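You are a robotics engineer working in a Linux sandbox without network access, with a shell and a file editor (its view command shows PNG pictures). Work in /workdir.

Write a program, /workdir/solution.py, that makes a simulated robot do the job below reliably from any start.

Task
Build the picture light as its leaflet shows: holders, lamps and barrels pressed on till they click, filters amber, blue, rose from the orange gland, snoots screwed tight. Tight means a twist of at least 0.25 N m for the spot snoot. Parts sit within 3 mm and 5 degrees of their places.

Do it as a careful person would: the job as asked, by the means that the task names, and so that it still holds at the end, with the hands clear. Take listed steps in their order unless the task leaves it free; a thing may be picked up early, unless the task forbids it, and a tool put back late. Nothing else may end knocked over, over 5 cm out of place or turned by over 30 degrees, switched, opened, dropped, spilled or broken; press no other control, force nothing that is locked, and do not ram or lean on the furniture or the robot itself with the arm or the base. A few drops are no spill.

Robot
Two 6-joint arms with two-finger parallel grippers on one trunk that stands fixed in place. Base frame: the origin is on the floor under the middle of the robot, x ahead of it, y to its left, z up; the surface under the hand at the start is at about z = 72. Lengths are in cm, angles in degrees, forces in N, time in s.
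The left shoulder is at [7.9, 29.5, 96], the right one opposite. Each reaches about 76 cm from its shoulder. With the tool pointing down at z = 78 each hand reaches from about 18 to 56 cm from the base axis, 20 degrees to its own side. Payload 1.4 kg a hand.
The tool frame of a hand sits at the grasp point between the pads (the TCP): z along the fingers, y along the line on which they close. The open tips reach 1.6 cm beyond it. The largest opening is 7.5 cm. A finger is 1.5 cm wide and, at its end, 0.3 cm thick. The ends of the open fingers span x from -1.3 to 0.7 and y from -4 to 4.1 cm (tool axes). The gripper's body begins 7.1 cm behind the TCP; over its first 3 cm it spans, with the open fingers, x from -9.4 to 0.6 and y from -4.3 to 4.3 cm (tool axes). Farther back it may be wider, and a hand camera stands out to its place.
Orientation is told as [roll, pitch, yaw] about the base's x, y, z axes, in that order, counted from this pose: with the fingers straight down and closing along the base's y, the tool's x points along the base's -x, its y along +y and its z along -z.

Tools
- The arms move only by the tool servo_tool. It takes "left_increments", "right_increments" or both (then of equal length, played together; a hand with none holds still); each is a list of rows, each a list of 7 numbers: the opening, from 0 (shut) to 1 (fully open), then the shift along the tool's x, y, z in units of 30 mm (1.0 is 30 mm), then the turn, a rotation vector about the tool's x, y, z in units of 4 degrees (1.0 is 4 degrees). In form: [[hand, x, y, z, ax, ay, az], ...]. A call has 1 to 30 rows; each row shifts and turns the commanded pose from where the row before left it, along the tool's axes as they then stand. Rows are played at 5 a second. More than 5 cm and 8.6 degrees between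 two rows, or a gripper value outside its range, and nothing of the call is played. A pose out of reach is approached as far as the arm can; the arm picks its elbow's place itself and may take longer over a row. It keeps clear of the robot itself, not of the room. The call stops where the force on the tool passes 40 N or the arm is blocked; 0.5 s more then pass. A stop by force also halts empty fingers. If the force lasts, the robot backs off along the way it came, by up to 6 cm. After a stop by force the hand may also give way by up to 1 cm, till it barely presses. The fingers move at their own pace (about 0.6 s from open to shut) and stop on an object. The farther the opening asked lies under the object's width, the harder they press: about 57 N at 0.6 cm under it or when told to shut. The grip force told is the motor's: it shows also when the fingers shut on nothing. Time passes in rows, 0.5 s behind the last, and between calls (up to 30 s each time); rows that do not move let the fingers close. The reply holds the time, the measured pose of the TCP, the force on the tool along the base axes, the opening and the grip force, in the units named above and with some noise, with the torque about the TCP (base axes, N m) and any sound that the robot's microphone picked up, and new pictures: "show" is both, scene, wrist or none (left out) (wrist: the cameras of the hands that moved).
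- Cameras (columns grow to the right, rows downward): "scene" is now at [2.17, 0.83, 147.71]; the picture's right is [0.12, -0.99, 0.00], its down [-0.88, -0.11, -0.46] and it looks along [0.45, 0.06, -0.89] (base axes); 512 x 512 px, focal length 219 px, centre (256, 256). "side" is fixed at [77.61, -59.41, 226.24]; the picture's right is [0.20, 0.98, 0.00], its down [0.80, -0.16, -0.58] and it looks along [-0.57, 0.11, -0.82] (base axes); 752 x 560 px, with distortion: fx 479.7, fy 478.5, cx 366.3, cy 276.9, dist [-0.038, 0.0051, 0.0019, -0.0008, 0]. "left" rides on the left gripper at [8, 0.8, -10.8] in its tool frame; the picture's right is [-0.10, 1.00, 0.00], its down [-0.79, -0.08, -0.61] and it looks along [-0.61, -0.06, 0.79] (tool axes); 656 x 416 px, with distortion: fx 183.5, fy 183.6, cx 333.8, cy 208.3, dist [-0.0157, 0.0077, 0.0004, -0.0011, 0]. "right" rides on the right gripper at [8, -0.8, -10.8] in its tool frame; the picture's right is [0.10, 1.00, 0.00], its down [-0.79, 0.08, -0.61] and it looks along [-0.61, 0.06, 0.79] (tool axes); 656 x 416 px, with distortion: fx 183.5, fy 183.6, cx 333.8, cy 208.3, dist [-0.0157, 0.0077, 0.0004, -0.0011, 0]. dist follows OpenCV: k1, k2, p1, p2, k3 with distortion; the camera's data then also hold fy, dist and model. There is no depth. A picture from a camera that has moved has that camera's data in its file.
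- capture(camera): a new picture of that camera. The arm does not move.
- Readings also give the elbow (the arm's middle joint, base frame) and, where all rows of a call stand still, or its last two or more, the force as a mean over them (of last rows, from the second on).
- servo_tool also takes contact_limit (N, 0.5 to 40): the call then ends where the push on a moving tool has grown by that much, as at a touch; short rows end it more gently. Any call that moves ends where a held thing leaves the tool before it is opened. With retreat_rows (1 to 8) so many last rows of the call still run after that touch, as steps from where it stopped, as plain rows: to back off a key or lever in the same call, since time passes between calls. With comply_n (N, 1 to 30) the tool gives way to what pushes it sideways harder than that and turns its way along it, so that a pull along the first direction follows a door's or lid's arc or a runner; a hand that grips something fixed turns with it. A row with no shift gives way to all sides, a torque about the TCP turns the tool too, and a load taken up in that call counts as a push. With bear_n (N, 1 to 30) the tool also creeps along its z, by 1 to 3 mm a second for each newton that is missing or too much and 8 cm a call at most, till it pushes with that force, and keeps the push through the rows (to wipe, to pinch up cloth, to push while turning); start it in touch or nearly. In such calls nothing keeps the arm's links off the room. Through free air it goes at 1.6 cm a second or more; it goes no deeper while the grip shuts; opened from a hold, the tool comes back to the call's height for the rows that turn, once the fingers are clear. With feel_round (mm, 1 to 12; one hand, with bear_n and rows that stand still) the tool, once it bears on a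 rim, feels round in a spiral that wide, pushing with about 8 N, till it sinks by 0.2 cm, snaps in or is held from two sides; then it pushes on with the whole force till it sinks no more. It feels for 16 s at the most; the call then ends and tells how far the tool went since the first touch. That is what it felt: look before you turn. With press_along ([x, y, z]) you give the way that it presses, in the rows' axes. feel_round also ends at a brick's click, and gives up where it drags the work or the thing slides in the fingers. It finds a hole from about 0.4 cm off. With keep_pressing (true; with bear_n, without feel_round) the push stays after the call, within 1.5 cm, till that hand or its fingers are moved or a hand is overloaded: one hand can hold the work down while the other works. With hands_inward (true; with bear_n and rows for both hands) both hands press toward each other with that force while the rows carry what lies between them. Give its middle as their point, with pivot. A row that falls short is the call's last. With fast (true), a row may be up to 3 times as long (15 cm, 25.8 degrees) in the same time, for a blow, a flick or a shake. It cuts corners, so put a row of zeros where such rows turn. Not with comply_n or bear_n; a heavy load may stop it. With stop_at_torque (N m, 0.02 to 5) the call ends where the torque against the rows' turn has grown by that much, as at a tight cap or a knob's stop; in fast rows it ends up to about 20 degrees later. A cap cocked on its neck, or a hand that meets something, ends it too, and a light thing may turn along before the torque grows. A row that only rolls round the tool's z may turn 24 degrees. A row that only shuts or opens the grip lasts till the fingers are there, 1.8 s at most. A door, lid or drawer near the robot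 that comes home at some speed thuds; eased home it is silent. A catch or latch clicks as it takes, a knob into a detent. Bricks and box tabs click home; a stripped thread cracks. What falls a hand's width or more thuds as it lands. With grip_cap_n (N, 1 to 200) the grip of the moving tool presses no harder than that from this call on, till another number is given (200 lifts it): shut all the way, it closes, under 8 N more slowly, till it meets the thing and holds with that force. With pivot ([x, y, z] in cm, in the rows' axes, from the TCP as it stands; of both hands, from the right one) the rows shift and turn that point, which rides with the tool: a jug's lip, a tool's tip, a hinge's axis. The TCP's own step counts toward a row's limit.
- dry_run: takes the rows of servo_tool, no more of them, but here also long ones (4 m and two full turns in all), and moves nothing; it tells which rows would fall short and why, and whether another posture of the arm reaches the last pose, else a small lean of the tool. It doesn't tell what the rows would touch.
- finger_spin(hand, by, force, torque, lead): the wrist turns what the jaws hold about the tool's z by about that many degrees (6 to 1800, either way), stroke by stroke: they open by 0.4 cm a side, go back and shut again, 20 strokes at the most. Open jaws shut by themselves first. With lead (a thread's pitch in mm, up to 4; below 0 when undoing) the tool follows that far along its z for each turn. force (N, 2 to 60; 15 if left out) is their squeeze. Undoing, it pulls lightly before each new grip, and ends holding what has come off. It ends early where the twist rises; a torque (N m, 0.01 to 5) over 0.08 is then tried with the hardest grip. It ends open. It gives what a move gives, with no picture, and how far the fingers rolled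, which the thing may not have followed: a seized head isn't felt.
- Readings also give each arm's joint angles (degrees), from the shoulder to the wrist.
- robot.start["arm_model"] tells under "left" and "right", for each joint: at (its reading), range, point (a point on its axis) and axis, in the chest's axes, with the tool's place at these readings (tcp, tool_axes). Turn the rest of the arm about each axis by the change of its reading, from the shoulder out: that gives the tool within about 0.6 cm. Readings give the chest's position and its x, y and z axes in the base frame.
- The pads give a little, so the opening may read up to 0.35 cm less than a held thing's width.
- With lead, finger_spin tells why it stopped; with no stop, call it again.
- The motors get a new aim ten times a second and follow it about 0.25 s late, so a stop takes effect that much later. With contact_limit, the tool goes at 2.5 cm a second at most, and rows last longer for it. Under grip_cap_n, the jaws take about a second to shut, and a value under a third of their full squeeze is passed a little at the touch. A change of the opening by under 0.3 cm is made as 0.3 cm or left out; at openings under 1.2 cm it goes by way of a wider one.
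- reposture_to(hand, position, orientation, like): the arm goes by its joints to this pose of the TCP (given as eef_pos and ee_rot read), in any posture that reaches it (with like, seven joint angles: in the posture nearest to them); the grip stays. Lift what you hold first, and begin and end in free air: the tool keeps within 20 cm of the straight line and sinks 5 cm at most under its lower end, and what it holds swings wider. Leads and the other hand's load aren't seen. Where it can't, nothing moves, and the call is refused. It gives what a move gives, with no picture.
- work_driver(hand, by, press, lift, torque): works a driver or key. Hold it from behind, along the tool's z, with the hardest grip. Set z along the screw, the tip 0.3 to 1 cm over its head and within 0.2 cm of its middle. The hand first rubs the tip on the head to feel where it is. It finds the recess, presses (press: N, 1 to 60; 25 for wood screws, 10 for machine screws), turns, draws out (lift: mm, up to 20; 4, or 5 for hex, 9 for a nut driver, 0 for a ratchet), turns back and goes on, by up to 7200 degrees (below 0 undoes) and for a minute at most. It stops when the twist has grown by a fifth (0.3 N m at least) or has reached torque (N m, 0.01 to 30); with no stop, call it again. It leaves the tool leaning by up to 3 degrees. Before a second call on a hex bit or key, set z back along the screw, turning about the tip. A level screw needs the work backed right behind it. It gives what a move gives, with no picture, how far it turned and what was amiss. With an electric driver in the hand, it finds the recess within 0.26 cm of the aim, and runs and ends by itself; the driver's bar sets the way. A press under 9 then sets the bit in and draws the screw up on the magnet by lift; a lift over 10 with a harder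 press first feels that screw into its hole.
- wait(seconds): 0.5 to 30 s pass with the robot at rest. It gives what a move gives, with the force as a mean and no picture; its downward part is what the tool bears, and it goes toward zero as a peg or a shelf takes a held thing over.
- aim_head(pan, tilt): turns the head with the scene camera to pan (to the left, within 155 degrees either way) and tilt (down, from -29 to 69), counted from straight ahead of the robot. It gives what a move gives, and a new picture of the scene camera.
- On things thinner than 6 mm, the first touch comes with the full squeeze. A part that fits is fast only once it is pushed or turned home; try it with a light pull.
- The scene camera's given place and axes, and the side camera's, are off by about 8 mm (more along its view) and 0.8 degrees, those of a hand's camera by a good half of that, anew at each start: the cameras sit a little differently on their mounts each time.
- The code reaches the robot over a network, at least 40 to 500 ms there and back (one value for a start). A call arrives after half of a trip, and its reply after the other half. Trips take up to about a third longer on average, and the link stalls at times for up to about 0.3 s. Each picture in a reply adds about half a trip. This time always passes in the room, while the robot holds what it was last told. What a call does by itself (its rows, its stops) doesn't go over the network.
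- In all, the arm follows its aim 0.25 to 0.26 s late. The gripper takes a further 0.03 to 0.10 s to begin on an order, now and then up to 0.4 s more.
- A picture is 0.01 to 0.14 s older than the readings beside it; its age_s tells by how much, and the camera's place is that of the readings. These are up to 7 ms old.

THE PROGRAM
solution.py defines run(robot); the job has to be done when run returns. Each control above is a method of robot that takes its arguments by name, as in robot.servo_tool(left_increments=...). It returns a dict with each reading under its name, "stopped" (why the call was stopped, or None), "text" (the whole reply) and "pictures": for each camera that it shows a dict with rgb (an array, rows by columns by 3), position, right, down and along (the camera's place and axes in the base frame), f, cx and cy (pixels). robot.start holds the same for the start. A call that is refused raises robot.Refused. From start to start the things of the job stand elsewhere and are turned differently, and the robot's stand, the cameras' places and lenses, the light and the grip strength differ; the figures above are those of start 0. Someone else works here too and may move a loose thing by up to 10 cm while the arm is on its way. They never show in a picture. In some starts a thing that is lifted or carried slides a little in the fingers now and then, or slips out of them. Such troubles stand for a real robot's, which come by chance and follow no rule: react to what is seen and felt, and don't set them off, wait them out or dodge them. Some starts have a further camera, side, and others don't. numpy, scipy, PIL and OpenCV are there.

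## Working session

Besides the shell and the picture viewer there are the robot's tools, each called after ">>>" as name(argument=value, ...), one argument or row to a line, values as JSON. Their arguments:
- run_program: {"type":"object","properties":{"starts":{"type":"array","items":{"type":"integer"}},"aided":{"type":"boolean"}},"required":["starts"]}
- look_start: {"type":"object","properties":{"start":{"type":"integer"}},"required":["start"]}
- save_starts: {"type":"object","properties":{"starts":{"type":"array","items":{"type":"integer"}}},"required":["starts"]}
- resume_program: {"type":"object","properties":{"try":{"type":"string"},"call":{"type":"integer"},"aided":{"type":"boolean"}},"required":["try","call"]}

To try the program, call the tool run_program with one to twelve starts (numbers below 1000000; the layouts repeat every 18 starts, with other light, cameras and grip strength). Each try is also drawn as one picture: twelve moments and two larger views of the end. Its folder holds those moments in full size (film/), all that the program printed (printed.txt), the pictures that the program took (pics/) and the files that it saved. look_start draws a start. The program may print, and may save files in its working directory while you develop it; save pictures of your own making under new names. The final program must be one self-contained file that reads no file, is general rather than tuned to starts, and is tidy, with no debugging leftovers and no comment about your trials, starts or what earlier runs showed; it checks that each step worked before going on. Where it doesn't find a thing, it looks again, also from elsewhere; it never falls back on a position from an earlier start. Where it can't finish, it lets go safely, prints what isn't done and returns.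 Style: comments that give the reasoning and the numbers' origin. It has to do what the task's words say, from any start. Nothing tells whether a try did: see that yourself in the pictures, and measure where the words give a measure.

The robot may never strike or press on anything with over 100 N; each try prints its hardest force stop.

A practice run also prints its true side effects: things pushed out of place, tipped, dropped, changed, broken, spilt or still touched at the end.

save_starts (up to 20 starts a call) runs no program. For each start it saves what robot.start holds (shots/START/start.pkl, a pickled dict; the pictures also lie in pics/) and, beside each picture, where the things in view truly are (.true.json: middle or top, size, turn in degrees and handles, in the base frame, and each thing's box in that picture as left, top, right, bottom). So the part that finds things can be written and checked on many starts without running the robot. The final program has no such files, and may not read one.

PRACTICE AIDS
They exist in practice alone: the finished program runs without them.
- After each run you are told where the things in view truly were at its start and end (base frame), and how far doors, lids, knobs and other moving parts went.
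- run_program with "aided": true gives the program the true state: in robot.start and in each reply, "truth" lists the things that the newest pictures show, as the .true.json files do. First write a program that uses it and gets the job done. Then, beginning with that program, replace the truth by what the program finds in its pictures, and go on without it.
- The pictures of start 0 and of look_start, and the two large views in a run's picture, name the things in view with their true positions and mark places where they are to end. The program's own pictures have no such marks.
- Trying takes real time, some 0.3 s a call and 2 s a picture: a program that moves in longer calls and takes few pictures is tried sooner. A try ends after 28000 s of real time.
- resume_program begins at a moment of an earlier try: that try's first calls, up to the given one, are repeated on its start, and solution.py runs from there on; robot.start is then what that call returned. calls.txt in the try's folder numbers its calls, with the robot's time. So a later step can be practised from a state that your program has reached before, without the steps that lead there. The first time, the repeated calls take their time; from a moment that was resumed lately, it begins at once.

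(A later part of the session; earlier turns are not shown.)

```bash
cd /workdir/dev/src; cat 55_bench.py 60_plan.py 70_handling.py
```

```text
# ---------------------------------------------------------------------------
# What is known of the bench, and moving among the things on it
# ---------------------------------------------------------------------------

class Bench:
    """The arms, the bar with what is built on it, and the loose parts."""

    def __init__(self, robot):
        self.arms = left, right = Arm(robot, "left"), Arm(robot, "right")
        left.other, right.other = right, left
        self.calibration = Calibration(self.arms)
        self.bar, self.board = self.calibration.bar, self.calibration.board
        self.table = Thing("table", pose(), [block(90, 200, 64, TABLE_TOP, TABLE, at=(50, 0))])
        self.stations = [{}, {}, {}]  # for each slot of the bar, its parts by kind
        self.loose = []
        self.neighbours = []  # other people's things, between which a part may have fallen
        self.around = []  # what else must not be touched

    @property
    def built(self):
        return [part for station in self.stations for part in station.values()]

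    @property
    def missing(self):
        """The kinds of the parts whose places are not known, one entry for each part."""
        known = [part.kind for part in (*self.built, *self.loose, *(arm.held for arm in self.arms if arm.held))]
        return [kind for kind in KINDS for _ in range((1 if kind in FILTERS else 3) - known.count(kind))]

    def scene(self, *but):
        """All that the cameras are expected to see, but for the things named."""
        things = [self.table, self.board, self.bar, *self.built, *self.loose, *self.neighbours]
        return [thing for thing in things if not any(thing is other for other in but)]

    def obstacles(self, arm):
        return [*self.scene(), *self.around, CHEST, *limbs(arm.other)]

    def move(self, arm, joints, rest=3):
        """Take the arm, with what it holds, round everything to these joints."""
        carried = np.zeros((0, 3)) if arm.held is None else apply(arm.held.grip, arm.held.corners[::3])
        arm.follow(route(arm, joints, self.obstacles(arm), carried), 4.0 if arm.held is None else 3.0, rest)

    def travel(self, arm, joints):
        self.clear_away(arm.other)
        self.move(arm, joints)

    def clear_away(self, arm):
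        """Park the arm at its own side, high enough for the other one to pass."""
        parked = np.array([25.0 * arm.outward, -22, 106, 75, 0, 0])
        if np.abs(arm.joints - parked).max() > 6:
            arm.adopt(arm.errors)
            self.move(arm, parked, rest=0)

    def look_at(self, arm, target, distance, lean, yaw):
        """A picture of the target from about the wished side, or None if there is no way to take one."""
        if not arm.other.held:
            self.clear_away(arm.other)
        arm.adopt(arm.errors)
        choices = viewpoints(arm, np.array(target, float), distance, lean, yaw)[:200]
        roomy = (arm_room(arm, choices, FULL_OPENING, self.obstacles(arm)) >= 2.5) & (trunk_room(arm, choices) > 1)
        for joints in choices[roomy][:4]:
            try:
                self.move(arm, joints)
                return arm.view()
            except Trouble:
                continue
        return None

# ---------------------------------------------------------------------------
# Planning: which hand takes a part how, and whether it must be put down on the way
# ---------------------------------------------------------------------------

# grip:  height on the part's axis at which it is held, and how far down the pads that lies
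# width: what the fingers read there
# socket, seat: the part that takes it, and its own underside's height in that part's frame
# entry: how far above its seat its end meets the socket's rim
# tilt:  degrees that its top leans away from the arm as it enters. With one edge low it
#        finds the rim from twice as far off; a peg and a ring need opposite edges low.
# leans: the hand's least and greatest lean at the seat, from the part's axis. Between them
#        the camera sees the socket past the part, and the lamp's plug under its reflector.
Kind = namedtuple("Kind", "grip width socket seat entry tilt leans")
FILTER = Kind((1.3, 1.15), 4.6, "barrel", 4.35, 0.6, 0, (0, 35))
KINDS = {"holder": Kind((4.5, 0.6), 4.9, "bar", 1.45, 1.15, -4, (0, 50)),
         "lamp": Kind((3.25, 0.4), 3.38, "holder", 5.05, 0.5, -3, (0, 45)),
         "barrel": Kind((3.6, 0.4), 4.88, "holder", 5.0, 0.95, 5, (10, 50)),
         "amber": FILTER, "blue": FILTER, "rose": FILTER,
         "snoot": Kind((1.4, 0.6), 5.58, "barrel", 4.2, 0.75, 4, (10, 45))}
KEYED = ("holder", "lamp")  # their plugs are oblong, and go in either way round
CLICKING = ("holder", "lamp", "barrel")
FILTERS = ("amber", "blue", "rose")  # in their order from the gland
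# The ways in which a part rests: tilt of its axis, turn about that axis, and the risk
# (as a cost) that it falls over or rolls when it is put down so.
RESTS = {"holder": [(0, 0, 3), (68, 90, 0), (92, 0, 0.5), (180, 0, 1)],
         "lamp": [(0, 0, np.inf), (68, 90, 1), (68, 0, np.inf), (180, 0, 1)],
         "barrel": [(0, 0, 0), (90, 0, 3), (180, 0, 1)], "snoot": [(0, 0, 0), (90, 0, 4), (180, 0, 1)],
         **{colour: [(0, 0, 0), (90, 0, 6), (180, 0, 1)] for colour in FILTERS}}
APPROACH = 6.0  # cm that the hand comes straight down
PUTTING_DOWN = 2.5  # the cost of one more grasp, against that of a cramped one


def resting(kind, tilt, roll):
    """The part's pose when it rests on the plane z = 0 with its middle over the origin."""
    part = Thing(kind, pose(rotation=turn(1, tilt) @ turn(2, roll)))
    return shifted(part.frame, -np.r_[part.middle[:2], apply(part.frame, part.corners)[:, 2].min()])


def holds(kind, leans=np.arange(-175, 180, 10), azimuths=np.arange(0, 360, 10)):
    """The ways to hold a part across its axis, as poses of the part in the tool frame."""
    azimuth, lean = (grid.ravel() for grid in np.meshgrid(azimuths, leans))
    axes = turn(2, azimuth) @ turn(1, -lean) @ FINGERS_DOWN
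    height, depth = KINDS[kind].grip
    grips = inverse(pose(height * Z - axes @ [-0.3, 0, depth], axes))  # the pads' middle is at x = -0.3
    # No wider piece of the part, such as a holder's foot, may come between the fingers.
    hand = Thing("hand", pose(), hand_solids(KINDS[kind].width + 0.3))
    return grips[clearance(apply(grips, Thing(kind, pose()).corners), [hand]) > 0]


def lean_of(grips):
    """The hand's lean from the part's axis, positive where it lowers the camera."""
    return np.degrees(np.arctan2(-grips[..., 0, 2], -grips[..., 2, 2]))


def cramp(bench, arm, tools, opening, but):
    """How risky it is to work at these tool poses, coming from above (inf: impossible)."""
    costs = np.full(len(tools), np.inf)
    live = np.flatnonzero(tools[:, 2, 2] < -0.45)  # leaning further, the hand's body meets the board
    poses = np.stack([shifted(tools[live], up * Z) for up in (0, 1.5, APPROACH + 1)], 1)
    joints = backward(arm.base, poses)
    reach, trunk = joint_room(joints).min(1), trunk_room(arm, joints).min(1)
    kept = (reach > 0) & (trunk > 0.3)
    live, poses, joints, reach, trunk = (values[kept] for values in (live, poses, joints, reach, trunk))
    if not len(live):
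        return costs
    floors = [bench.table, bench.board]
    others = [*bench.scene(*but, *floors), *bench.around, CHEST]
    fingers = apply(poses, finger_points(opening))
    # The fingers come to within 2 mm of where they are sent; the body's model is rougher.
    room = np.minimum(clearance(fingers, others).min(1),
                      clearance(apply(poses, BODY_POINTS), floors + others).min(1) - 0.3)
    floor = clearance(fingers[:, 0], floors)
    tilt = angle_between(poses[:, 0, :3, 2], -Z)
    cost = (4 * np.exp(-room / 0.5) + 0.7 * np.exp(-floor / 0.3) + 2 * np.exp(-reach / 5) + np.exp(-trunk)
            + (tilt / 60)**2 + (joints[:, 0, 4] / 60)**2 + (joints[:, 0, 5] / 200)**2)
    costs[live] = np.where((room > 0.15) & (floor > 0), cost, np.inf)
    return costs


def pick_opening(kind):
    return min(KINDS[kind].width + 2.2, FULL_OPENING)


def seat_of(bench, kind, slot):
    """Where the part belongs: upright in its socket as that now stands."""
    socket = bench.bar.frame @ pose([(slot - 1) * PITCH, 0, 0]) if kind == "holder" else \
        bench.stations[slot][KINDS[kind].socket].frame
    place = socket[:3, 3] + socket[:3, 2] * KINDS[kind].seat
    return pose(place, turn(2, heading(socket[:3, 0])))


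def tilted(arm, kind, frame):
    """The frame with the tilt that this kind of part has as it enters."""
    across = unit(np.cross(Z, frame[:3, 3] - arm.base[:3, 3]))
    return nudged(frame, np.r_[0, 0, 0, KINDS[kind].tilt * across])


def seat_costs(bench, arm, kind, slot, grips):
    """For each grip, the cost of mounting the part with it, and the part's turn that gives it."""
    least, most = KINDS[kind].leans
    lean = lean_of(grips)
    excess = np.abs(lean - np.clip(lean, least, most))
    usable = np.flatnonzero(excess < 9)
    turns = np.arange(0, 360, 180 if kind in KEYED else 10)
    seats = seat_of(bench, kind, slot) @ pose(rotation=turn(2, turns))
    entries = np.array([tilted(arm, kind, shifted(seat, [0, 0, KINDS[kind].entry])) for seat in seats])
    own, costs = bench.stations[slot].values(), np.full((len(grips), len(turns)), np.inf)
    # A round part's grips differ only in their lean, so one of each is worked out.
    _, first, same = np.unique((lean if kind not in KEYED else np.arange(len(grips)))[usable].round(1),
                               return_index=True, return_inverse=True)
    if len(usable):
        tools = [(frames @ inverse(grips[usable[first]])[:, None]).reshape(-1, 4, 4) for frames in (seats, entries)]
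        worst = np.maximum(*(cramp(bench, arm, poses, KINDS[kind].width + 1.4, own) for poses in tools))
        costs[usable] = worst.reshape(len(first), -1)[same]
    # The lower the camera, the less it tells of how far off the socket is.
    costs += ((np.maximum(lean - 25, 0) / 14)**2 + (excess / 4)**2)[:, None]
    return costs.min(1), turns[costs.argmin(1)]


def free_spots(bench, but, count=14):
    """Places on the bare board with the most room round them, some way apart."""
    local = np.stack(np.meshgrid(np.arange(-36, 29, 1.5), np.arange(-11, 11.1, 1.5), [0.5]), -1).reshape(-1, 3)
    spots = apply(bench.board.frame, local)
    racks = Thing("racks", bench.board.frame, bench.board.solids[1:])
    room = clearance(spots[:, None], [racks, *bench.scene(*but, bench.table, bench.board)], enough=7)
    room -= 0.01 * np.hypot(spots[:, 0] - 36, spots[:, 1] / 2)  # rather where both hands work at ease
    chosen = []
    while len(chosen) < count and room.max() > 3.4:
        chosen.append(spots[room.argmax()] - 0.5 * Z)
        room[np.linalg.norm(spots - chosen[-1], axis=1) < 5] = 0
    return chosen


class Plan:
    """The cost still to come of holding a part with each arm and grip, on its way to a slot."""

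    def __init__(self, bench, part, slot, grips):
        self.bench, self.part, self.grips = bench, part, grips
        seats = [seat_costs(bench, arm, part.kind, slot, grips) for arm in bench.arms]
        self.mounting, self.turns = (np.array(column) for column in zip(*seats))
        self.costs, self.stops, self.via = self.mounting.copy(), [], np.full(self.mounting.shape, -1)

    def handling(self, frames):
        """The cost of taking or leaving the part at these poses: by pose, arm and grip."""
        tools = frames[:, None] @ inverse(self.grips)
        # The fingers must close level, or one of them would have to go under the part.
        level = np.abs(tools[..., 2, 1]) < 0.12 + 0.3 * (np.abs(frames[:, 2, 2:3]) > 0.85)
        costs = np.full((len(frames), 2, len(self.grips)), np.inf)
        for k, arm in enumerate(self.bench.arms):
            costs[:, k][level] = cramp(self.bench, arm, tools[level], pick_opening(self.part.kind), [self.part])
        return costs

    def allow_stops(self):
        """Add the ways by which the part is put down and taken anew, up to twice."""
        kind, frames, risks = self.part.kind, [], []
        for tilt, roll, risk in RESTS[kind]:
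            headings = [0] if kind not in KEYED and tilt in (0, 180) else np.arange(0, 360, 20)
            rests = pose(rotation=turn(2, np.array(headings))) @ resting(kind, tilt, roll)
            if risk < np.inf and (tilt != 180 or kind not in KEYED):
                frames += [shifted(rests, spot) for spot in free_spots(self.bench, [self.part])]
                risks += [risk] * (sum(map(len, frames)) - len(risks))
        if not frames:
            return
        self.stops, handling = np.concatenate(frames), np.concatenate([self.handling(some) for some in frames])
        for _ in range(2):
            onward = (handling + self.costs).min((1, 2)) + risks + PUTTING_DOWN
            through = handling + onward[:, None, None]
            better = through.min(0) < self.costs
            self.costs, self.via = np.where(better, through.min(0), self.costs), np.where(better, through.argmin(0), self.via)

    def picks(self):
        """The whole cost of beginning with each arm and grip, where the part now lies."""
        return self.handling(self.part.frame[None])[0] + self.costs

# ---------------------------------------------------------------------------
# Taking a part and putting it down
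# ---------------------------------------------------------------------------

LYING = (0.6, 0.6, 0.05, 0.3, 0.3, 8)  # how far a resting part may be off where it was seen


def stand_up(bench):
    """Set all that is built upright on the bar."""
    for slot, station in enumerate(bench.stations):
        for kind, part in station.items():
            part.frame = seat_of(bench, kind, slot)


def see_held(bench, view, fresh=False):
    """Measure how the held part sits in the fingers.

    One picture hardly tells the distance. So a part fresh from the board is taken to be at
    the height that it had there, and later it is taken to slide only downwards.
    """
    held = view.arm.held
    axes = turn(2, heading(view.tool[:3, 1]) - 90)
    fits = []
    for sunk, swung in [(0, 0), (0, 0), (0.5, 0), (1, 0), *((sunk, swung) for sunk in (0, 0.6) for swung in (-24, -12, 12, 24))]:
        # The grasp tells the part's tilt better than a picture does, so at first it is kept.
        spread = ((0.3, 0.3, 0.03) if fresh else (0.02, 0.1, 0.3)) + ((2, 2, 3) if fits else (0.2, 0.4, 1 + 2 * fresh))
        held.frame = shifted(view.tool @ pose(rotation=turn(1, swung)) @ held.grip, -sunk * Z)
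        pivot = pose((held.frame @ pose(KINDS[held.kind].grip[0] * Z))[:3, 3], axes)
        share = fit_things([view], [held], bench.scene(), spread, (5, 4, 3, 2, 1.5), pivot)
        fits.append((share + 0.15 * (not fits) + 0.08 * (len(fits) == 1), inverse(view.tool) @ held.frame))
        if len(fits) > 1 and max(fit[0] for fit in fits) > 0.7:
            break
    note("held", held.kind, np.round([fit[0] for fit in fits], 2), "lean", lean_of(max(fits, key=lambda fit: fit[0])[1]).round(1), "moved", max(fits, key=lambda fit: fit[0])[1][:3, 3] - held.grip[:3, 3])
    share, held.grip = max(fits, key=lambda fit: fit[0])
    held.frame = view.tool @ held.grip
    if share < 0.35:
        raise Trouble(f"the {held.kind} does not show in the fingers")


def look_round(bench, arm, fresh=False):
    """A picture from where the arm is, by which its model and its hold are set right."""
    view = arm.view()
    if arm.held:
        see_held(bench, view, fresh)
    fit_camera(view, [bench.bar, bench.board], [*bench.scene(), *filter(None, [arm.held])])
    arm.trust(view)
    return view


def see_plug(bench, arm):
    """Hold the lamp out to the other camera, to learn how its plug is turned.

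    The reflector hides the plug from above, and on the board it stands in its own shade.
    """
    lamp = arm.held
    bench.travel(arm, backward(arm.base, pose([38, 0, 104], turn(2, -80 * arm.outward) @ turn(1, -95) @ FINGERS_DOWN)))
    lamp.frame = arm.tool @ lamp.grip
    view = bench.look_at(arm.other, lamp.frame[:3, 3], 16, 60, 100 * arm.outward)
    if view is None:
        raise Trouble("the other camera cannot get to see the lamp's plug")
    seen = Thing("lamp", lamp.frame, lamp.solids[1:3])
    shifts = lattice(0.9, 0.06) @ lamp.frame[:3, :3].T
    seen.frame = shifted(seen.frame, shifts[edge_match([view], seen, limbs(arm), shifts).argmax()])
    fit_things([view], [seen], limbs(arm), (0.1, 0.1, 0.1, 5, 5, 1), (3, 3, 2, 1.5), seen.frame @ pose(Z))
    # The plug is white on the dull end of the reflector.
    pixels = view.pixels(apply(seen.frame, lattice(1.5, 0.05) + Z))
    spins = np.arange(0, 180, 1.5)
    paints = np.array([cast(view.eye, view.rays(pixels), [lamp.at(seen.frame @ pose(rotation=turn(2, spin)))])[1] for spin in spins])
    inner = np.isin(paints, (WHITE, DULL)).all(0)
    likeness = np.corrcoef(view.sample(pixels[inner]).mean(1), paints[:, inner] == WHITE)[0, 1:]
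    note("plug", spins[likeness.argmax()], likeness.max().round(2), likeness.min().round(2), seen.frame[:3, 3] - lamp.frame[:3, 3])
    if likeness.max() < 0.35:
        raise Trouble("the lamp's plug does not show clearly")
    lamp.grip = lamp.grip @ pose(rotation=turn(2, spins[likeness.argmax()]))


def reach_for(arm, tool):
    """Bring the open hand down to the tool pose, again if it stops off it."""
    aim = tool
    for _ in range(3):
        arm.follow(arm.line_to(shifted(aim, 2 * Z), aim), 1.0, contact_limit=20)
        miss = arm.tool[:3, 3] - tool[:3, 3]
        note("reach", miss)
        if abs(miss[2]) < 0.2 and np.linalg.norm(miss) < 0.4:
            return
        aim = shifted(aim, -0.7 * np.clip(miss, -0.4, 0.4))
    if np.linalg.norm(miss) > 0.6:
        raise Trouble("the hand is held up on its way")


def take(bench, arm, part, grip):
    """Grasp the part, from the pose before it, and lift it."""
    reach_for(arm, part.frame @ inverse(grip))
    arm.grip(0)
    note("width", arm.state.width)
    if abs(arm.state.width - KINDS[part.kind].width) > 0.45:
        raise Trouble(f"the fingers did not close on the {part.kind} as planned")
    # The fingers draw the part to their middle and square it to their faces.
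    grip = inverse(arm.tool) @ part.frame
    centre = grip @ pose(KINDS[part.kind].grip[0] * Z)
    squared = nudged(centre, np.r_[0, -centre[1, 3], 0, np.degrees(np.cross(centre[:3, 2], unit(centre[:3, 2] * [1, 0, 1])))])
    part.grip, arm.held = squared @ inverse(centre) @ grip, part
    bench.loose.remove(part)
    arm.follow(arm.line_to(shifted(arm.tool, [0, 0, 4])), 1.5)
    look_round(bench, arm, fresh=True)


def let_go(arm):
    """Open the fingers a little and lift them off."""
    width, arm.held = arm.state.width, None
    arm.grip(width + 1.4)
    arm.follow(arm.line_to(shifted(arm.tool, APPROACH * Z)), 1.5)


def put_down(bench, arm, frame):
    part = arm.held
    bench.travel(arm, backward(arm.base, shifted(frame, [0, 0, 4]) @ inverse(part.grip)))
    look_round(bench, arm)
    tool = frame @ inverse(part.grip)
    arm.follow(arm.line_to(shifted(tool, [0, 0, 1]), shifted(tool, [0, 0, -0.25])), 0.7, contact_limit=20)
    miss = arm.tool[:3, 3] - tool[:3, 3]
    note("put down", miss)
    if miss[2] > 0.6:
        raise Trouble(f"something lies under the {part.kind}")
    part.frame = shifted(frame, miss * [1, 1, 0])
    bench.loose.append(part)
    let_go(arm)
```

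```bash
cd /workdir/dev/src; cat 75_mount.py 80_survey.py 82_find.py
```

```text
# ---------------------------------------------------------------------------
# Mounting a part
# ---------------------------------------------------------------------------

class Search:
    """Where a socket may truly be, from where it seems to be, judged by how deep each try sank."""

    CELL = 0.04

    def __init__(self, moving, fixed, entry, sightline, free):
        steps = np.arange(-110, 111) * self.CELL
        ground = entry[:3, 3] + np.stack(np.meshgrid(steps, steps, [0], indexing="ij"), -1).reshape(-1, 3)

        def heights(things, side):
            eye = entry[:3, 3] + 2000 * side * Z
            rays = unit(ground - eye)
            return np.clip(2000 * side + cast(eye, rays, things)[0] * rays[:, 2], -9, 9).reshape(len(steps), -1)

        # Chamfers and the play of the stack forgive about one cell on each side.
        top, under = cv2.erode(heights(fixed, 1), np.ones((3, 3))), heights(moving, -1)
        under[:30] = under[-30:] = under[:, :30] = under[:, -30:] = 9
        rows, columns = np.nonzero(under < 1.2)
        self.sinks = np.array([[np.min(under[rows, columns] - top[rows + i, columns + j], initial=free)
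                                for j in range(-30, 31)] for i in range(-30, 31)])
        self.sunk = self.sinks.max()  # less than `free` where the fingers meet the rim before
        self.offsets = np.stack(np.meshgrid(*[steps[95:-95]] * 3, indexing="ij"), -1)
        # A picture tells least of the distance along its line of sight.
        along = self.offsets @ sightline
        across = np.linalg.norm(self.offsets - along[..., None] * sightline, axis=-1)
        self.belief = (1 + (along / 0.4)**2 + (across / 0.17)**2)**-4.0

    def best(self):
        """The offset at which the part is likeliest to go in."""
        chances = fftconvolve(self.belief.sum(2), cv2.GaussianBlur(1.0 * (self.sinks > self.sunk - 0.05), (0, 0), 1.5), "same")
        height = np.average(self.offsets[..., 2], weights=self.belief)
        return np.r_[self.offsets[np.unravel_index(chances.argmax(), chances.shape)][0, :2], height]

    def learn(self, reached):
        """Take in where the part came to rest; gives the chance that this is in the socket."""
        beside = reached - self.offsets
        rows, columns = np.moveaxis(np.clip(np.round(beside[..., :2] / self.CELL).astype(int) + 30, 0, 60), -1, 0)
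        surprise = np.minimum(-beside[..., 2], self.sunk) - self.sinks[rows, columns]
        self.belief *= 0.03 + cv2.GaussianBlur(np.exp(-0.5 * (surprise / 0.07)**2), (0, 0), 1.2)
        self.inside = cv2.dilate(1.0 * (self.sinks[rows, columns] > self.sunk - 0.05), np.ones((3, 3))) * (surprise > -0.1)
        return np.average(self.inside, weights=self.belief)

    def refute(self):
        """Take in that the last try was not in the socket after all."""
        self.belief *= 1 - 0.85 * self.inside


class Mounting:
    """Brings the part that an arm holds into its socket and fixes it there.

    The fits leave about half a millimetre, but a joint that starts to slide jumps by half a
    degree, which is 4 mm for the shoulder. So the large joints only bring the part near. The
    wrist, backed off and returned, sets it over the socket; the shoulder alone then lowers it.
    """

    def __init__(self, bench, arm, slot, spin):
        self.bench, self.arm, self.slot, self.spin = bench, arm, slot, spin
        self.kind, self.stack = arm.held.kind, list(bench.stations[slot].values())
        self.offset = np.zeros(6)

    @property
    def seat(self):
        return seat_of(self.bench, self.kind, self.slot) @ pose(rotation=turn(2, self.spin))

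    @property
    def entry(self):
        return nudged(tilted(self.arm, self.kind, shifted(self.seat, KINDS[self.kind].entry * Z)), self.offset)

    @property
    def part(self):
        return self.arm.tool @ self.arm.held.grip

    @property
    def depth(self):
        return self.entry[2, 3] - self.part[2, 3]

    def joints_for(self, frame):
        return backward(self.arm.base, frame @ inverse(self.arm.held.grip))

    def sight(self):
        """Measure the part, the hand and the socket in one picture."""
        bench, held, view = self.bench, self.arm.held, self.arm.view()
        stand_up(bench)
        see_held(bench, view)
        share = fit_camera(view, [bench.bar], [*bench.scene(), held])[0]
        held.frame = view.tool @ held.grip
        self.arm.trust(view)
        if self.stack:
            # A holder has some degrees of play in its slot, and all on it sways with it.
            q = fit_things([view], self.stack, [*bench.scene(), held], (0.12, 0.12, 0.04, 1.5, 1.5, 1.5),
                       (6, 4, 3, 2, 1.5), self.stack[0].frame @ pose(0.6 * Z))
            note("stack", round(q, 2), to_vector(self.stack[0].frame[:3, :3] @ seat_of(bench, "holder", self.slot)[:3, :3].T), self.stack[0].frame[:3, 3] - seat_of(bench, "holder", self.slot)[:3, 3])
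        note("bar", round(share, 2))
        if share < 0.3:
            raise Trouble("the bar is not where it was")
        self.sightline = unit(held.middle - view.eye)

    def lowering(self, height=0.0):
        """The joints' turns that bring the part to this height over its entry, by shoulder and wrist.

        Also gives where it would land by the shoulder alone (x, y, z and turn, from the entry),
        and the slopes of these four by the joints.
        """
        part, entry = self.part, shifted(self.entry, height * Z)
        slopes = jacobian(self.arm.base, self.arm.joints, part[:3, 3])[[0, 1, 2, 5]]
        wanted = np.r_[entry[:3, 3] - part[:3, 3], to_vector(entry[:3, :3] @ part[:3, :3].T)[2] * (self.kind in KEYED)]
        free = [1, 3, 4, 5] if self.kind in KEYED else [1, 3, 4]
        turns = np.zeros(6)
        turns[free] = np.linalg.solve(slopes[:len(free), free], wanted[:len(free)])
        return turns, slopes[:, 1] * wanted[2] / slopes[2, 1] - wanted, slopes

    def set_wrist(self, height=0.0, tolerance=0.07):
        arm = self.arm
        for _ in range(4):
            turns, landing, slopes = self.lowering(height)
            if np.hypot(*landing[:2]) < tolerance and abs(landing[3]) < 0.8:
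                return
            sideways = np.linalg.norm(slopes[:2] - np.outer(slopes[:2, 1], slopes[2] / slopes[2, 1]), axis=0)
            needed = np.r_[0, 0, 0, (np.abs(turns) * sideways > 0.6 * tolerance)[3:5], abs(landing[3]) > 0.7]
            way = needed * np.where(slopes[2] > 0, -1, 1)  # backing off then lifts the part
            goal = arm.state.joints + needed * turns
            arm.send([goal - 1.6 * way, goal - 1.6 * way, goal + way * arm.lags], 2)
            arm.lags += 0.3 * needed * (np.clip(way * arm.state.lag, 0.4, 1.1) - arm.lags)

    def swing(self, height):
        """Bring the part to this height over its entry by the shoulder alone."""
        change = np.eye(6)[1] * (self.depth + height) / self.lowering()[2][2, 1]
        change += FRICTION * np.sign(change)
        self.arm.send([self.arm.state.joints + share * change for share in (0.5, 0.7, 0.85, 1)], 2)

    def hover(self, height):
        """Come down to this height over the entry, on the arc that the shoulder will follow."""
        joints = self.joints_for(self.entry)
        joints[1] += height / jacobian(self.arm.base, joints, self.entry[:3, 3])[2, 1]
        above = backward(self.arm.base, shifted(forward(self.arm.base, joints), 1.5 * Z))
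        self.arm.follow([above, joints], 1.0, rest=2)

    def approach(self):
        """Bring the part over its socket; gives the search for that, and a height that is clear of it."""
        arm = self.arm
        # A lamp stands in the way of its barrel, which must first be set right over it.
        proud = [part for part in self.stack if (self.kind, part.kind) == ("barrel", "lamp")]
        self.bench.travel(arm, self.joints_for(shifted(self.entry, (7 if proud else 4) * Z)))
        self.sight()
        if proud:
            arm.follow([self.joints_for(shifted(self.entry, 4.4 * Z))], 1.0, rest=2)
            self.set_wrist(-self.depth, 0.15)
        hand = Thing("hand", self.entry @ inverse(arm.held.grip), hand_solids(arm.state.width)[:2])
        search = Search([arm.held.at(self.entry), hand], [self.bench.bar, *(part for part in self.stack if part not in proud)],
                        self.entry, self.sightline, 0.3 if self.kind in CLICKING else 0.42)
        note("hover", round(0.55 - search.sinks[22:-22, 22:-22].min(), 2), "sunk", search.sunk, "in-area mm2", 0.16 * np.sum(search.sinks >= search.sunk - 0.05), search.best())
        return search, 0.55 - search.sinks[22:-22, 22:-22].min()

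    def enter(self):
        """Try the part on its socket till it is in, each time where that is now likeliest."""
        search, height = self.approach()
        self.hover(height)
        self.set_wrist(tolerance=0.12)
        for attempt in range(24):
            if attempt % 4 == 0:
                self.sight()
            self.offset = np.r_[search.best(), 0, 0, (self.kind in KEYED) * min(attempt / 2, 5) * np.sin(2.4 * attempt)]
            self.set_wrist()
            self.swing(-0.45 - search.sunk)
            reached = self.part[:3, 3] - self.entry[:3, 3] + self.offset[:3]
            chance = search.learn(reached)
            note("peck", attempt, "aim", 10 * self.offset[:3], "reached", 10 * reached, "chance", round(chance, 2), truth_near(self.arm.reply, self.seat[:3, 3], 1.5, self.kind))
            # A press that brings no click does no harm, so it is tried on a small chance.
            if chance < (0.2 if self.kind in CLICKING else 0.8):
                self.swing(height + 0.2)
                if self.depth < -0.3:
                    continue  # else it sticks, as it does only in its socket
            self.straighten()
            if self.kind not in CLICKING or self.press():
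                return
            search.refute()
            self.hover(height)
        raise Trouble(f"the {self.kind} does not find its socket")

    def straighten(self):
        """Tip the part upright about its lower end, which a light push keeps in the socket."""
        for _ in range(2):
            part = self.part
            tilt = np.degrees(np.cross(part[:3, 2], Z))
            if np.linalg.norm(tilt) > 1:
                path = [self.joints_for(nudged(part, np.r_[0, 0, 0, share * tilt])) for share in np.linspace(0.2, 1, 5)]
                self.arm.follow(path, 1.0, push=6)
                note("straight", np.degrees(np.cross(self.part[:3, 2], Z)), self.part[:3, 3] - self.seat[:3, 3], self.arm.state.force)

    def press(self):
        """Push straight down, harder and harder, till the part clicks."""
        arm = self.arm
        anchor, per_newton = arm.state.joints, arm.lead(arm.joints, self.part[:3, 3], 1.0)
        force, clicked = 6, False
        for goal in (14, 22, 28, 33, 37):
            reply = arm.send(anchor + np.outer(np.linspace(force, goal, 4)[1:], per_newton), 2)
            force, clicked = goal, "snap" in reply["text"]
            note("press", goal, self.part[:3, 3] - self.seat[:3, 3], arm.state.force, clicked)
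            if clicked:
                break
        arm.send(anchor + np.outer(np.linspace(force, 2, 5)[1:], per_newton), 2)
        note("unloaded", self.part[:3, 3] - self.seat[:3, 3], arm.state.force)
        return clicked

# ---------------------------------------------------------------------------
# The first look at the bench
# ---------------------------------------------------------------------------

# Place, lean and yaw of the left hand (mirrored for the right). Together they show all
# that lies in reach, and they bend each joint differently, which tells the offsets apart.
FIRST_LOOKS = [(30, 30, 92, 0, 10), (40, 28, 93, 15, -55), (33, 16, 90, -5, -80), (30, 8, 93, 5, -15), (41, 4, 91, 25, 25)]

# Places on the board (to the hand's side, ahead) with lean and yaw; the last two are for the boxes to the right.
OVERVIEW = [(5, -7, 0, 20), (5, 12, 15, 20), (22, 12, 15, 0), (22, -7, 0, -20), (40, -7, 0, 0), (40, 14, 15, 0),
            (52, 12, 10, -20), (52, -6, 0, -30)]


def calibrate(bench):
    """Find the bar and the board, and the arms' errors. Returns the pictures taken."""
    for arm in bench.arms:
        arm.forget_aim()
    # Till more is known, keep 10 cm over the table and off whatever stands to the far left.
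    bench.around = [Thing("unseen", pose(), [block(200, 200, 60, 82, UNKNOWN), block(200, 40, 60, 102, UNKNOWN, at=(0, 66))])]
    views = []
    for further in (0, 6, -4):
        for arm in bench.arms:
            for x, y, z, lean, yaw in FIRST_LOOKS:
                tool = leaning(arm, np.array([x + further, y * arm.outward, z]), lean + 2 * further, yaw * arm.outward)
                try:
                    bench.travel(arm, backward(arm.base, tool))
                    views.append(arm.view())
                except Trouble:
                    continue
        if bench.calibration.begin(views):
            return views
    raise Trouble("the bar was not found")


def survey(bench, views):
    """Look down on the whole board and its ends, and improve the calibration by it."""
    bench.around = [*surroundings(bench.board), Thing("unseen", bench.board.frame, [block(130, 40, 0, 8.5, UNKNOWN)])]
    for arm in bench.arms[::-1]:
        for aside, ahead, lean, yaw in OVERVIEW[:6 if arm.side == "left" else 8]:
            target = apply(bench.board.frame, np.array([[-aside * arm.outward, ahead, 0]]))[0]
            view = bench.look_at(arm, target, 27, lean, yaw * arm.outward)
            if view:
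                views.append(view)
                bench.calibration.refine(views, (5, 3, 2), [bench.bar, bench.board])
    bench.calibration.refine(views, (2, 1.5), [bench.bar, bench.board])
    bench.around = surroundings(bench.board)

# ---------------------------------------------------------------------------
# Finding the parts, however they lie
# ---------------------------------------------------------------------------

# Where, within some 3 cm, the things next to the board's right end stand in its frame.
NEIGHBOURS = {"feeder": (59, 13, 0), "stamp": (54.5, -2.5, 0), "pastels": (54.5, -13.5, 0)}
FOUND = 0.55  # a true part's edges match by 0.6 to 0.9, a wrong guess's by less than 0.5


def floor_under(bench, points):
    """The height of the table, the board or a rack at these places."""
    eye = np.array([40, 0, 5000.0])
    rays = unit(points.reshape(-1, 3) - eye)
    return (eye[2] + cast(eye, rays, [bench.table, bench.board])[0] * rays[:, 2]).reshape(points.shape[:-1])


def best_views(views, point, count):
    """The views that show this point best: near, and clear of the picture's border and the hand."""
    def shows(view):
        corners = point + 3 * np.array([X, -X, Y, -Y, Z])
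        return (view.inside(view.pixels(corners), 4).all()
                and np.isinf(cast(view.eye, unit(corners - view.eye), [view.hand])[0]).mean() > 0.7)

    return list(islice(filter(shows, sorted(views, key=lambda view: np.linalg.norm(view.eye - point))), count))


def best_guesses(views, guesses, others, shifts):
    """Each guessed thing at the shift that suits it best, with its score; the best first."""
    scored = []
    for guess in guesses:
        scores = edge_match(views, guess, others, shifts)
        scored.append((scores.max(), guess.at(shifted(guess.frame, shifts[scores.argmax()]))))
    return sorted(scored, key=lambda pair: -pair[0])


def find_neighbours(bench, views):
    for kind, place in NEIGHBOURS.items():
        guesses = [Thing(kind, bench.board.frame @ pose(place, turn(2, yaw))) for yaw in range(-9, 10, 3)]
        near, others = best_views(views, guesses[0].middle, 4), [Thing("desk", bench.board.frame), *bench.scene()]
        score, thing = best_guesses(near, guesses, others, lattice(4, 0.2))[0]
        note("neighbour", kind, round(score, 2), (inverse(bench.board.frame) @ thing.frame)[:2, 3])
        bench.neighbours.append(thing if score > 0.3 else guesses[3])


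def find_gland(bench, views):
    """The slots' numbers, counted from the orange gland."""
    scores = []
    for yaw in (0, 180):
        gland = Thing("gland", bench.bar.frame @ pose(rotation=turn(2, yaw)))
        scores.append(edge_match(best_views(views, gland.middle, 8), gland, bench.scene(), lattice(0.3, 0.1)).max())
    note("gland", np.round(scores, 2))
    if max(scores) < min(scores) + 0.2:
        raise Trouble("the orange gland does not show")
    return [0, 1, 2] if scores[0] > scores[1] else [2, 1, 0]


def novelty(view, things):
    """For every other pixel: 1 where something hides the floor, 0 where not, nan where none is expected."""
    tones = view.tones[::2, ::2]
    pixels = 2.0 * np.stack(np.meshgrid(*map(np.arange, tones.shape[1::-1])), -1).reshape(-1, 2)
    paints = cast(view.eye, view.rays(pixels), [*things, view.hand])[1].reshape(tones.shape[:2])
    result = np.full(paints.shape, np.nan, np.float32)
    for paint, likes in {WOOD: [WOOD], RACK: [RACK], TABLE: [TABLE, MAT], MAT: [TABLE, MAT]}.items():
        usual = [np.median(tones[paints == like], 0) for like in likes if np.sum(paints == like) > 100]
        if usual:
            change = tones[paints == paint] - np.array(usual)[:, None]
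            light = change.mean(-1)
            # Shadows may halve the light, but they keep the hue.
            hue = np.linalg.norm(change - light[..., None], axis=-1)
            result[paints == paint] = np.clip(np.max([hue / 0.1, light / 0.2, -light / 0.35], 0).min(0) - 1, 0, 1)
    return result


def candidates(bench, views):
    """Places where the floor is hidden from all sides by something unknown, the clearest first."""
    local = np.stack(np.meshgrid(np.arange(-47, 57, 0.5), np.arange(-24, 25, 0.5), [0], indexing="ij"), -1)[:, :, 0]
    ground = apply(bench.board.frame, local)
    ground[..., 2] = floor_under(bench, ground)
    points = np.concatenate([ground + height * Z for height in (0.8, 1.8, 3, 4.2)])
    votes, weights = np.zeros((2, *points.shape[:2]))
    things = [Thing("desk", bench.board.frame), *bench.scene(bench.table)]
    for view in views:
        pixels = view.pixels(points)
        values = cv2.remap(novelty(view, things), (pixels / 2).astype(np.float32), None, cv2.INTER_LINEAR)
        weight = (view.inside(pixels, 2) & np.isfinite(values)) * (30 / np.linalg.norm(points - view.eye, axis=-1))**2
        votes, weights = votes + weight * np.nan_to_num(values), weights + weight
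    shares = np.max([cv2.GaussianBlur(layer, (0, 0), 1.8) for layer in np.split(votes / (weights + 0.2), 4)], 0)
    # A part is a blob of a few cm, where the table's edge is a line and clutter a field.
    shares -= 0.7 * np.maximum(*(cv2.morphologyEx(shares, cv2.MORPH_OPEN, np.ones(size)) for size in ((25, 1), (1, 25))))
    shares *= clearance((ground + 1.5 * Z)[..., None, :], bench.scene(bench.table, bench.board)) > 1
    places = []
    while shares.max() > 0.17:
        cell = np.unravel_index(shares.argmax(), shares.shape)
        places.append(ground[cell])
        shares = shares * (np.linalg.norm(ground - ground[cell], axis=-1) > 3.5)
    return places


def attitudes(kind, toppled):
    """The poses in which a part may lie over the origin: standing, or also toppled or half off the board."""
    rests = [(tilt, roll) for tilt, roll, _ in RESTS[kind]] + [(20, 0)] * (kind not in KEYED)
    poses = []
    for tilt, roll in rests if toppled else rests[:1]:
        step = 360 if tilt % 180 == 0 and kind != "holder" else 45 if tilt == 20 else 15
        for direction in np.arange(0, 180 if tilt % 180 == 0 else 360, step):
            poses.append(pose(rotation=turn(2, direction)) @ resting(kind, tilt, roll))
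    return poses


def settle(bench, views, part, others):
    """Fit the part freely, or lying flat on the floor if that suits as well. Returns its score."""
    fit_things(views, [part], others, (0.5, 0.5, 0.3, 6, 6, 8), (4, 3, 2, 1.5))
    axis, middle = part.frame[:3, 2], part.middle
    miss = min((tilt - angle_between(axis, Z) for tilt, _, _ in RESTS[part.kind]), key=abs)
    flat = part.at(pose(middle, from_vector(miss * unit(np.cross(Z, axis)))) @ pose(-middle) @ part.frame)
    corners = apply(flat.frame, flat.corners)
    floors = floor_under(bench, corners[corners[:, 2] < corners[:, 2].min() + 0.3])
    flat.frame = shifted(flat.frame, (np.percentile(floors, 70) - corners[:, 2].min()) * Z)
    fit_things(views, [flat], others, LYING, (3, 2, 1.5))
    scores = [edge_match(views, guess, others, np.zeros((1, 3)))[0] for guess in (part, flat)]
    if scores[1] > scores[0] - 0.04 and np.linalg.norm(flat.middle - middle) < 0.6:
        part.frame = flat.frame
    return max(scores)


def identify(bench, views, place, kinds, toppled):
    """The part that fits best near this place, and how well."""
    views, others = best_views(views, place + 2 * Z, 6), [Thing("desk", bench.board.frame), *bench.scene()]
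    shifts = lattice(2.7 if toppled else 1.6, 0.225)
    floors = np.unique(floor_under(bench, place + shifts).round(1))
    shifts = np.concatenate([shifts + (floor - place[2]) * Z for floor in floors])
    guesses = [Thing(kind, shifted(attitude, place), FAR_SHAPES[kind]) for kind in set(kinds) for attitude in attitudes(kind, toppled)]
    parts = [part for score, part in best_guesses(views[:3], guesses, others, shifts)[:5 if toppled else 2] if score > 0.3]
    fits = [(settle(bench, views, part, others), part) for part in parts if len(views) > 1]
    return max((fit for fit in fits if clearance(fit[1].middle[None], bench.scene(bench.board)) > 0.8),
               key=lambda fit: fit[0], default=(0, None))


def views_of(bench, place, distance):
    """Pictures of the place from three sides, by the nearer free hand."""
    arm = min(bench.arms, key=lambda arm: np.linalg.norm(place - arm.base[:3, 3]) + 100 * bool(arm.held))
    out = heading(place - arm.base[:3, 3])
    views = list(filter(None, (bench.look_at(arm, place, distance, lean, out + yaw) for lean, yaw in ((0, -70), (25, 0), (0, 70)))))
    for view in views:
        fit_camera(view, [bench.bar, bench.board], bench.scene())
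    return views


def find_parts(bench, views):
    """Add to the loose parts those of the missing ones that these views lead to."""
    for place in candidates(bench, views)[:len(bench.missing) + 8]:
        score, part = identify(bench, views, place, bench.missing, False)
        note("standing?", place, round(score, 2), part and (part.kind, angle_between(part.frame[:3, 2], Z).round()))
        if score > FOUND and angle_between(part.frame[:3, 2], Z) < 2:
            bench.loose.append(Thing(part.kind, part.frame))
    # What does not plainly stand upright is looked at from close by.
    places = candidates(bench, views)[:len(bench.missing) + 6] if bench.missing else []
    guesses = sorted((identify(bench, views, place, bench.missing, True) for place in places), key=lambda fit: -fit[0])
    for score, guess in guesses:
        if score > 0.35 and bench.missing and clearance(guess.middle[None], bench.loose) > 0.8:
            place = np.r_[guess.middle[:2], floor_under(bench, guess.middle)]
            close, part = identify(bench, views_of(bench, guess.middle, 19) + views, place, bench.missing, True)
            note("lying?", place, round(score, 2), guess.kind, round(close, 2), part and (part.kind, angle_between(part.frame[:3, 2], Z).round()))
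            if close > FOUND:
                bench.loose.append(Thing(part.kind, part.frame))
```

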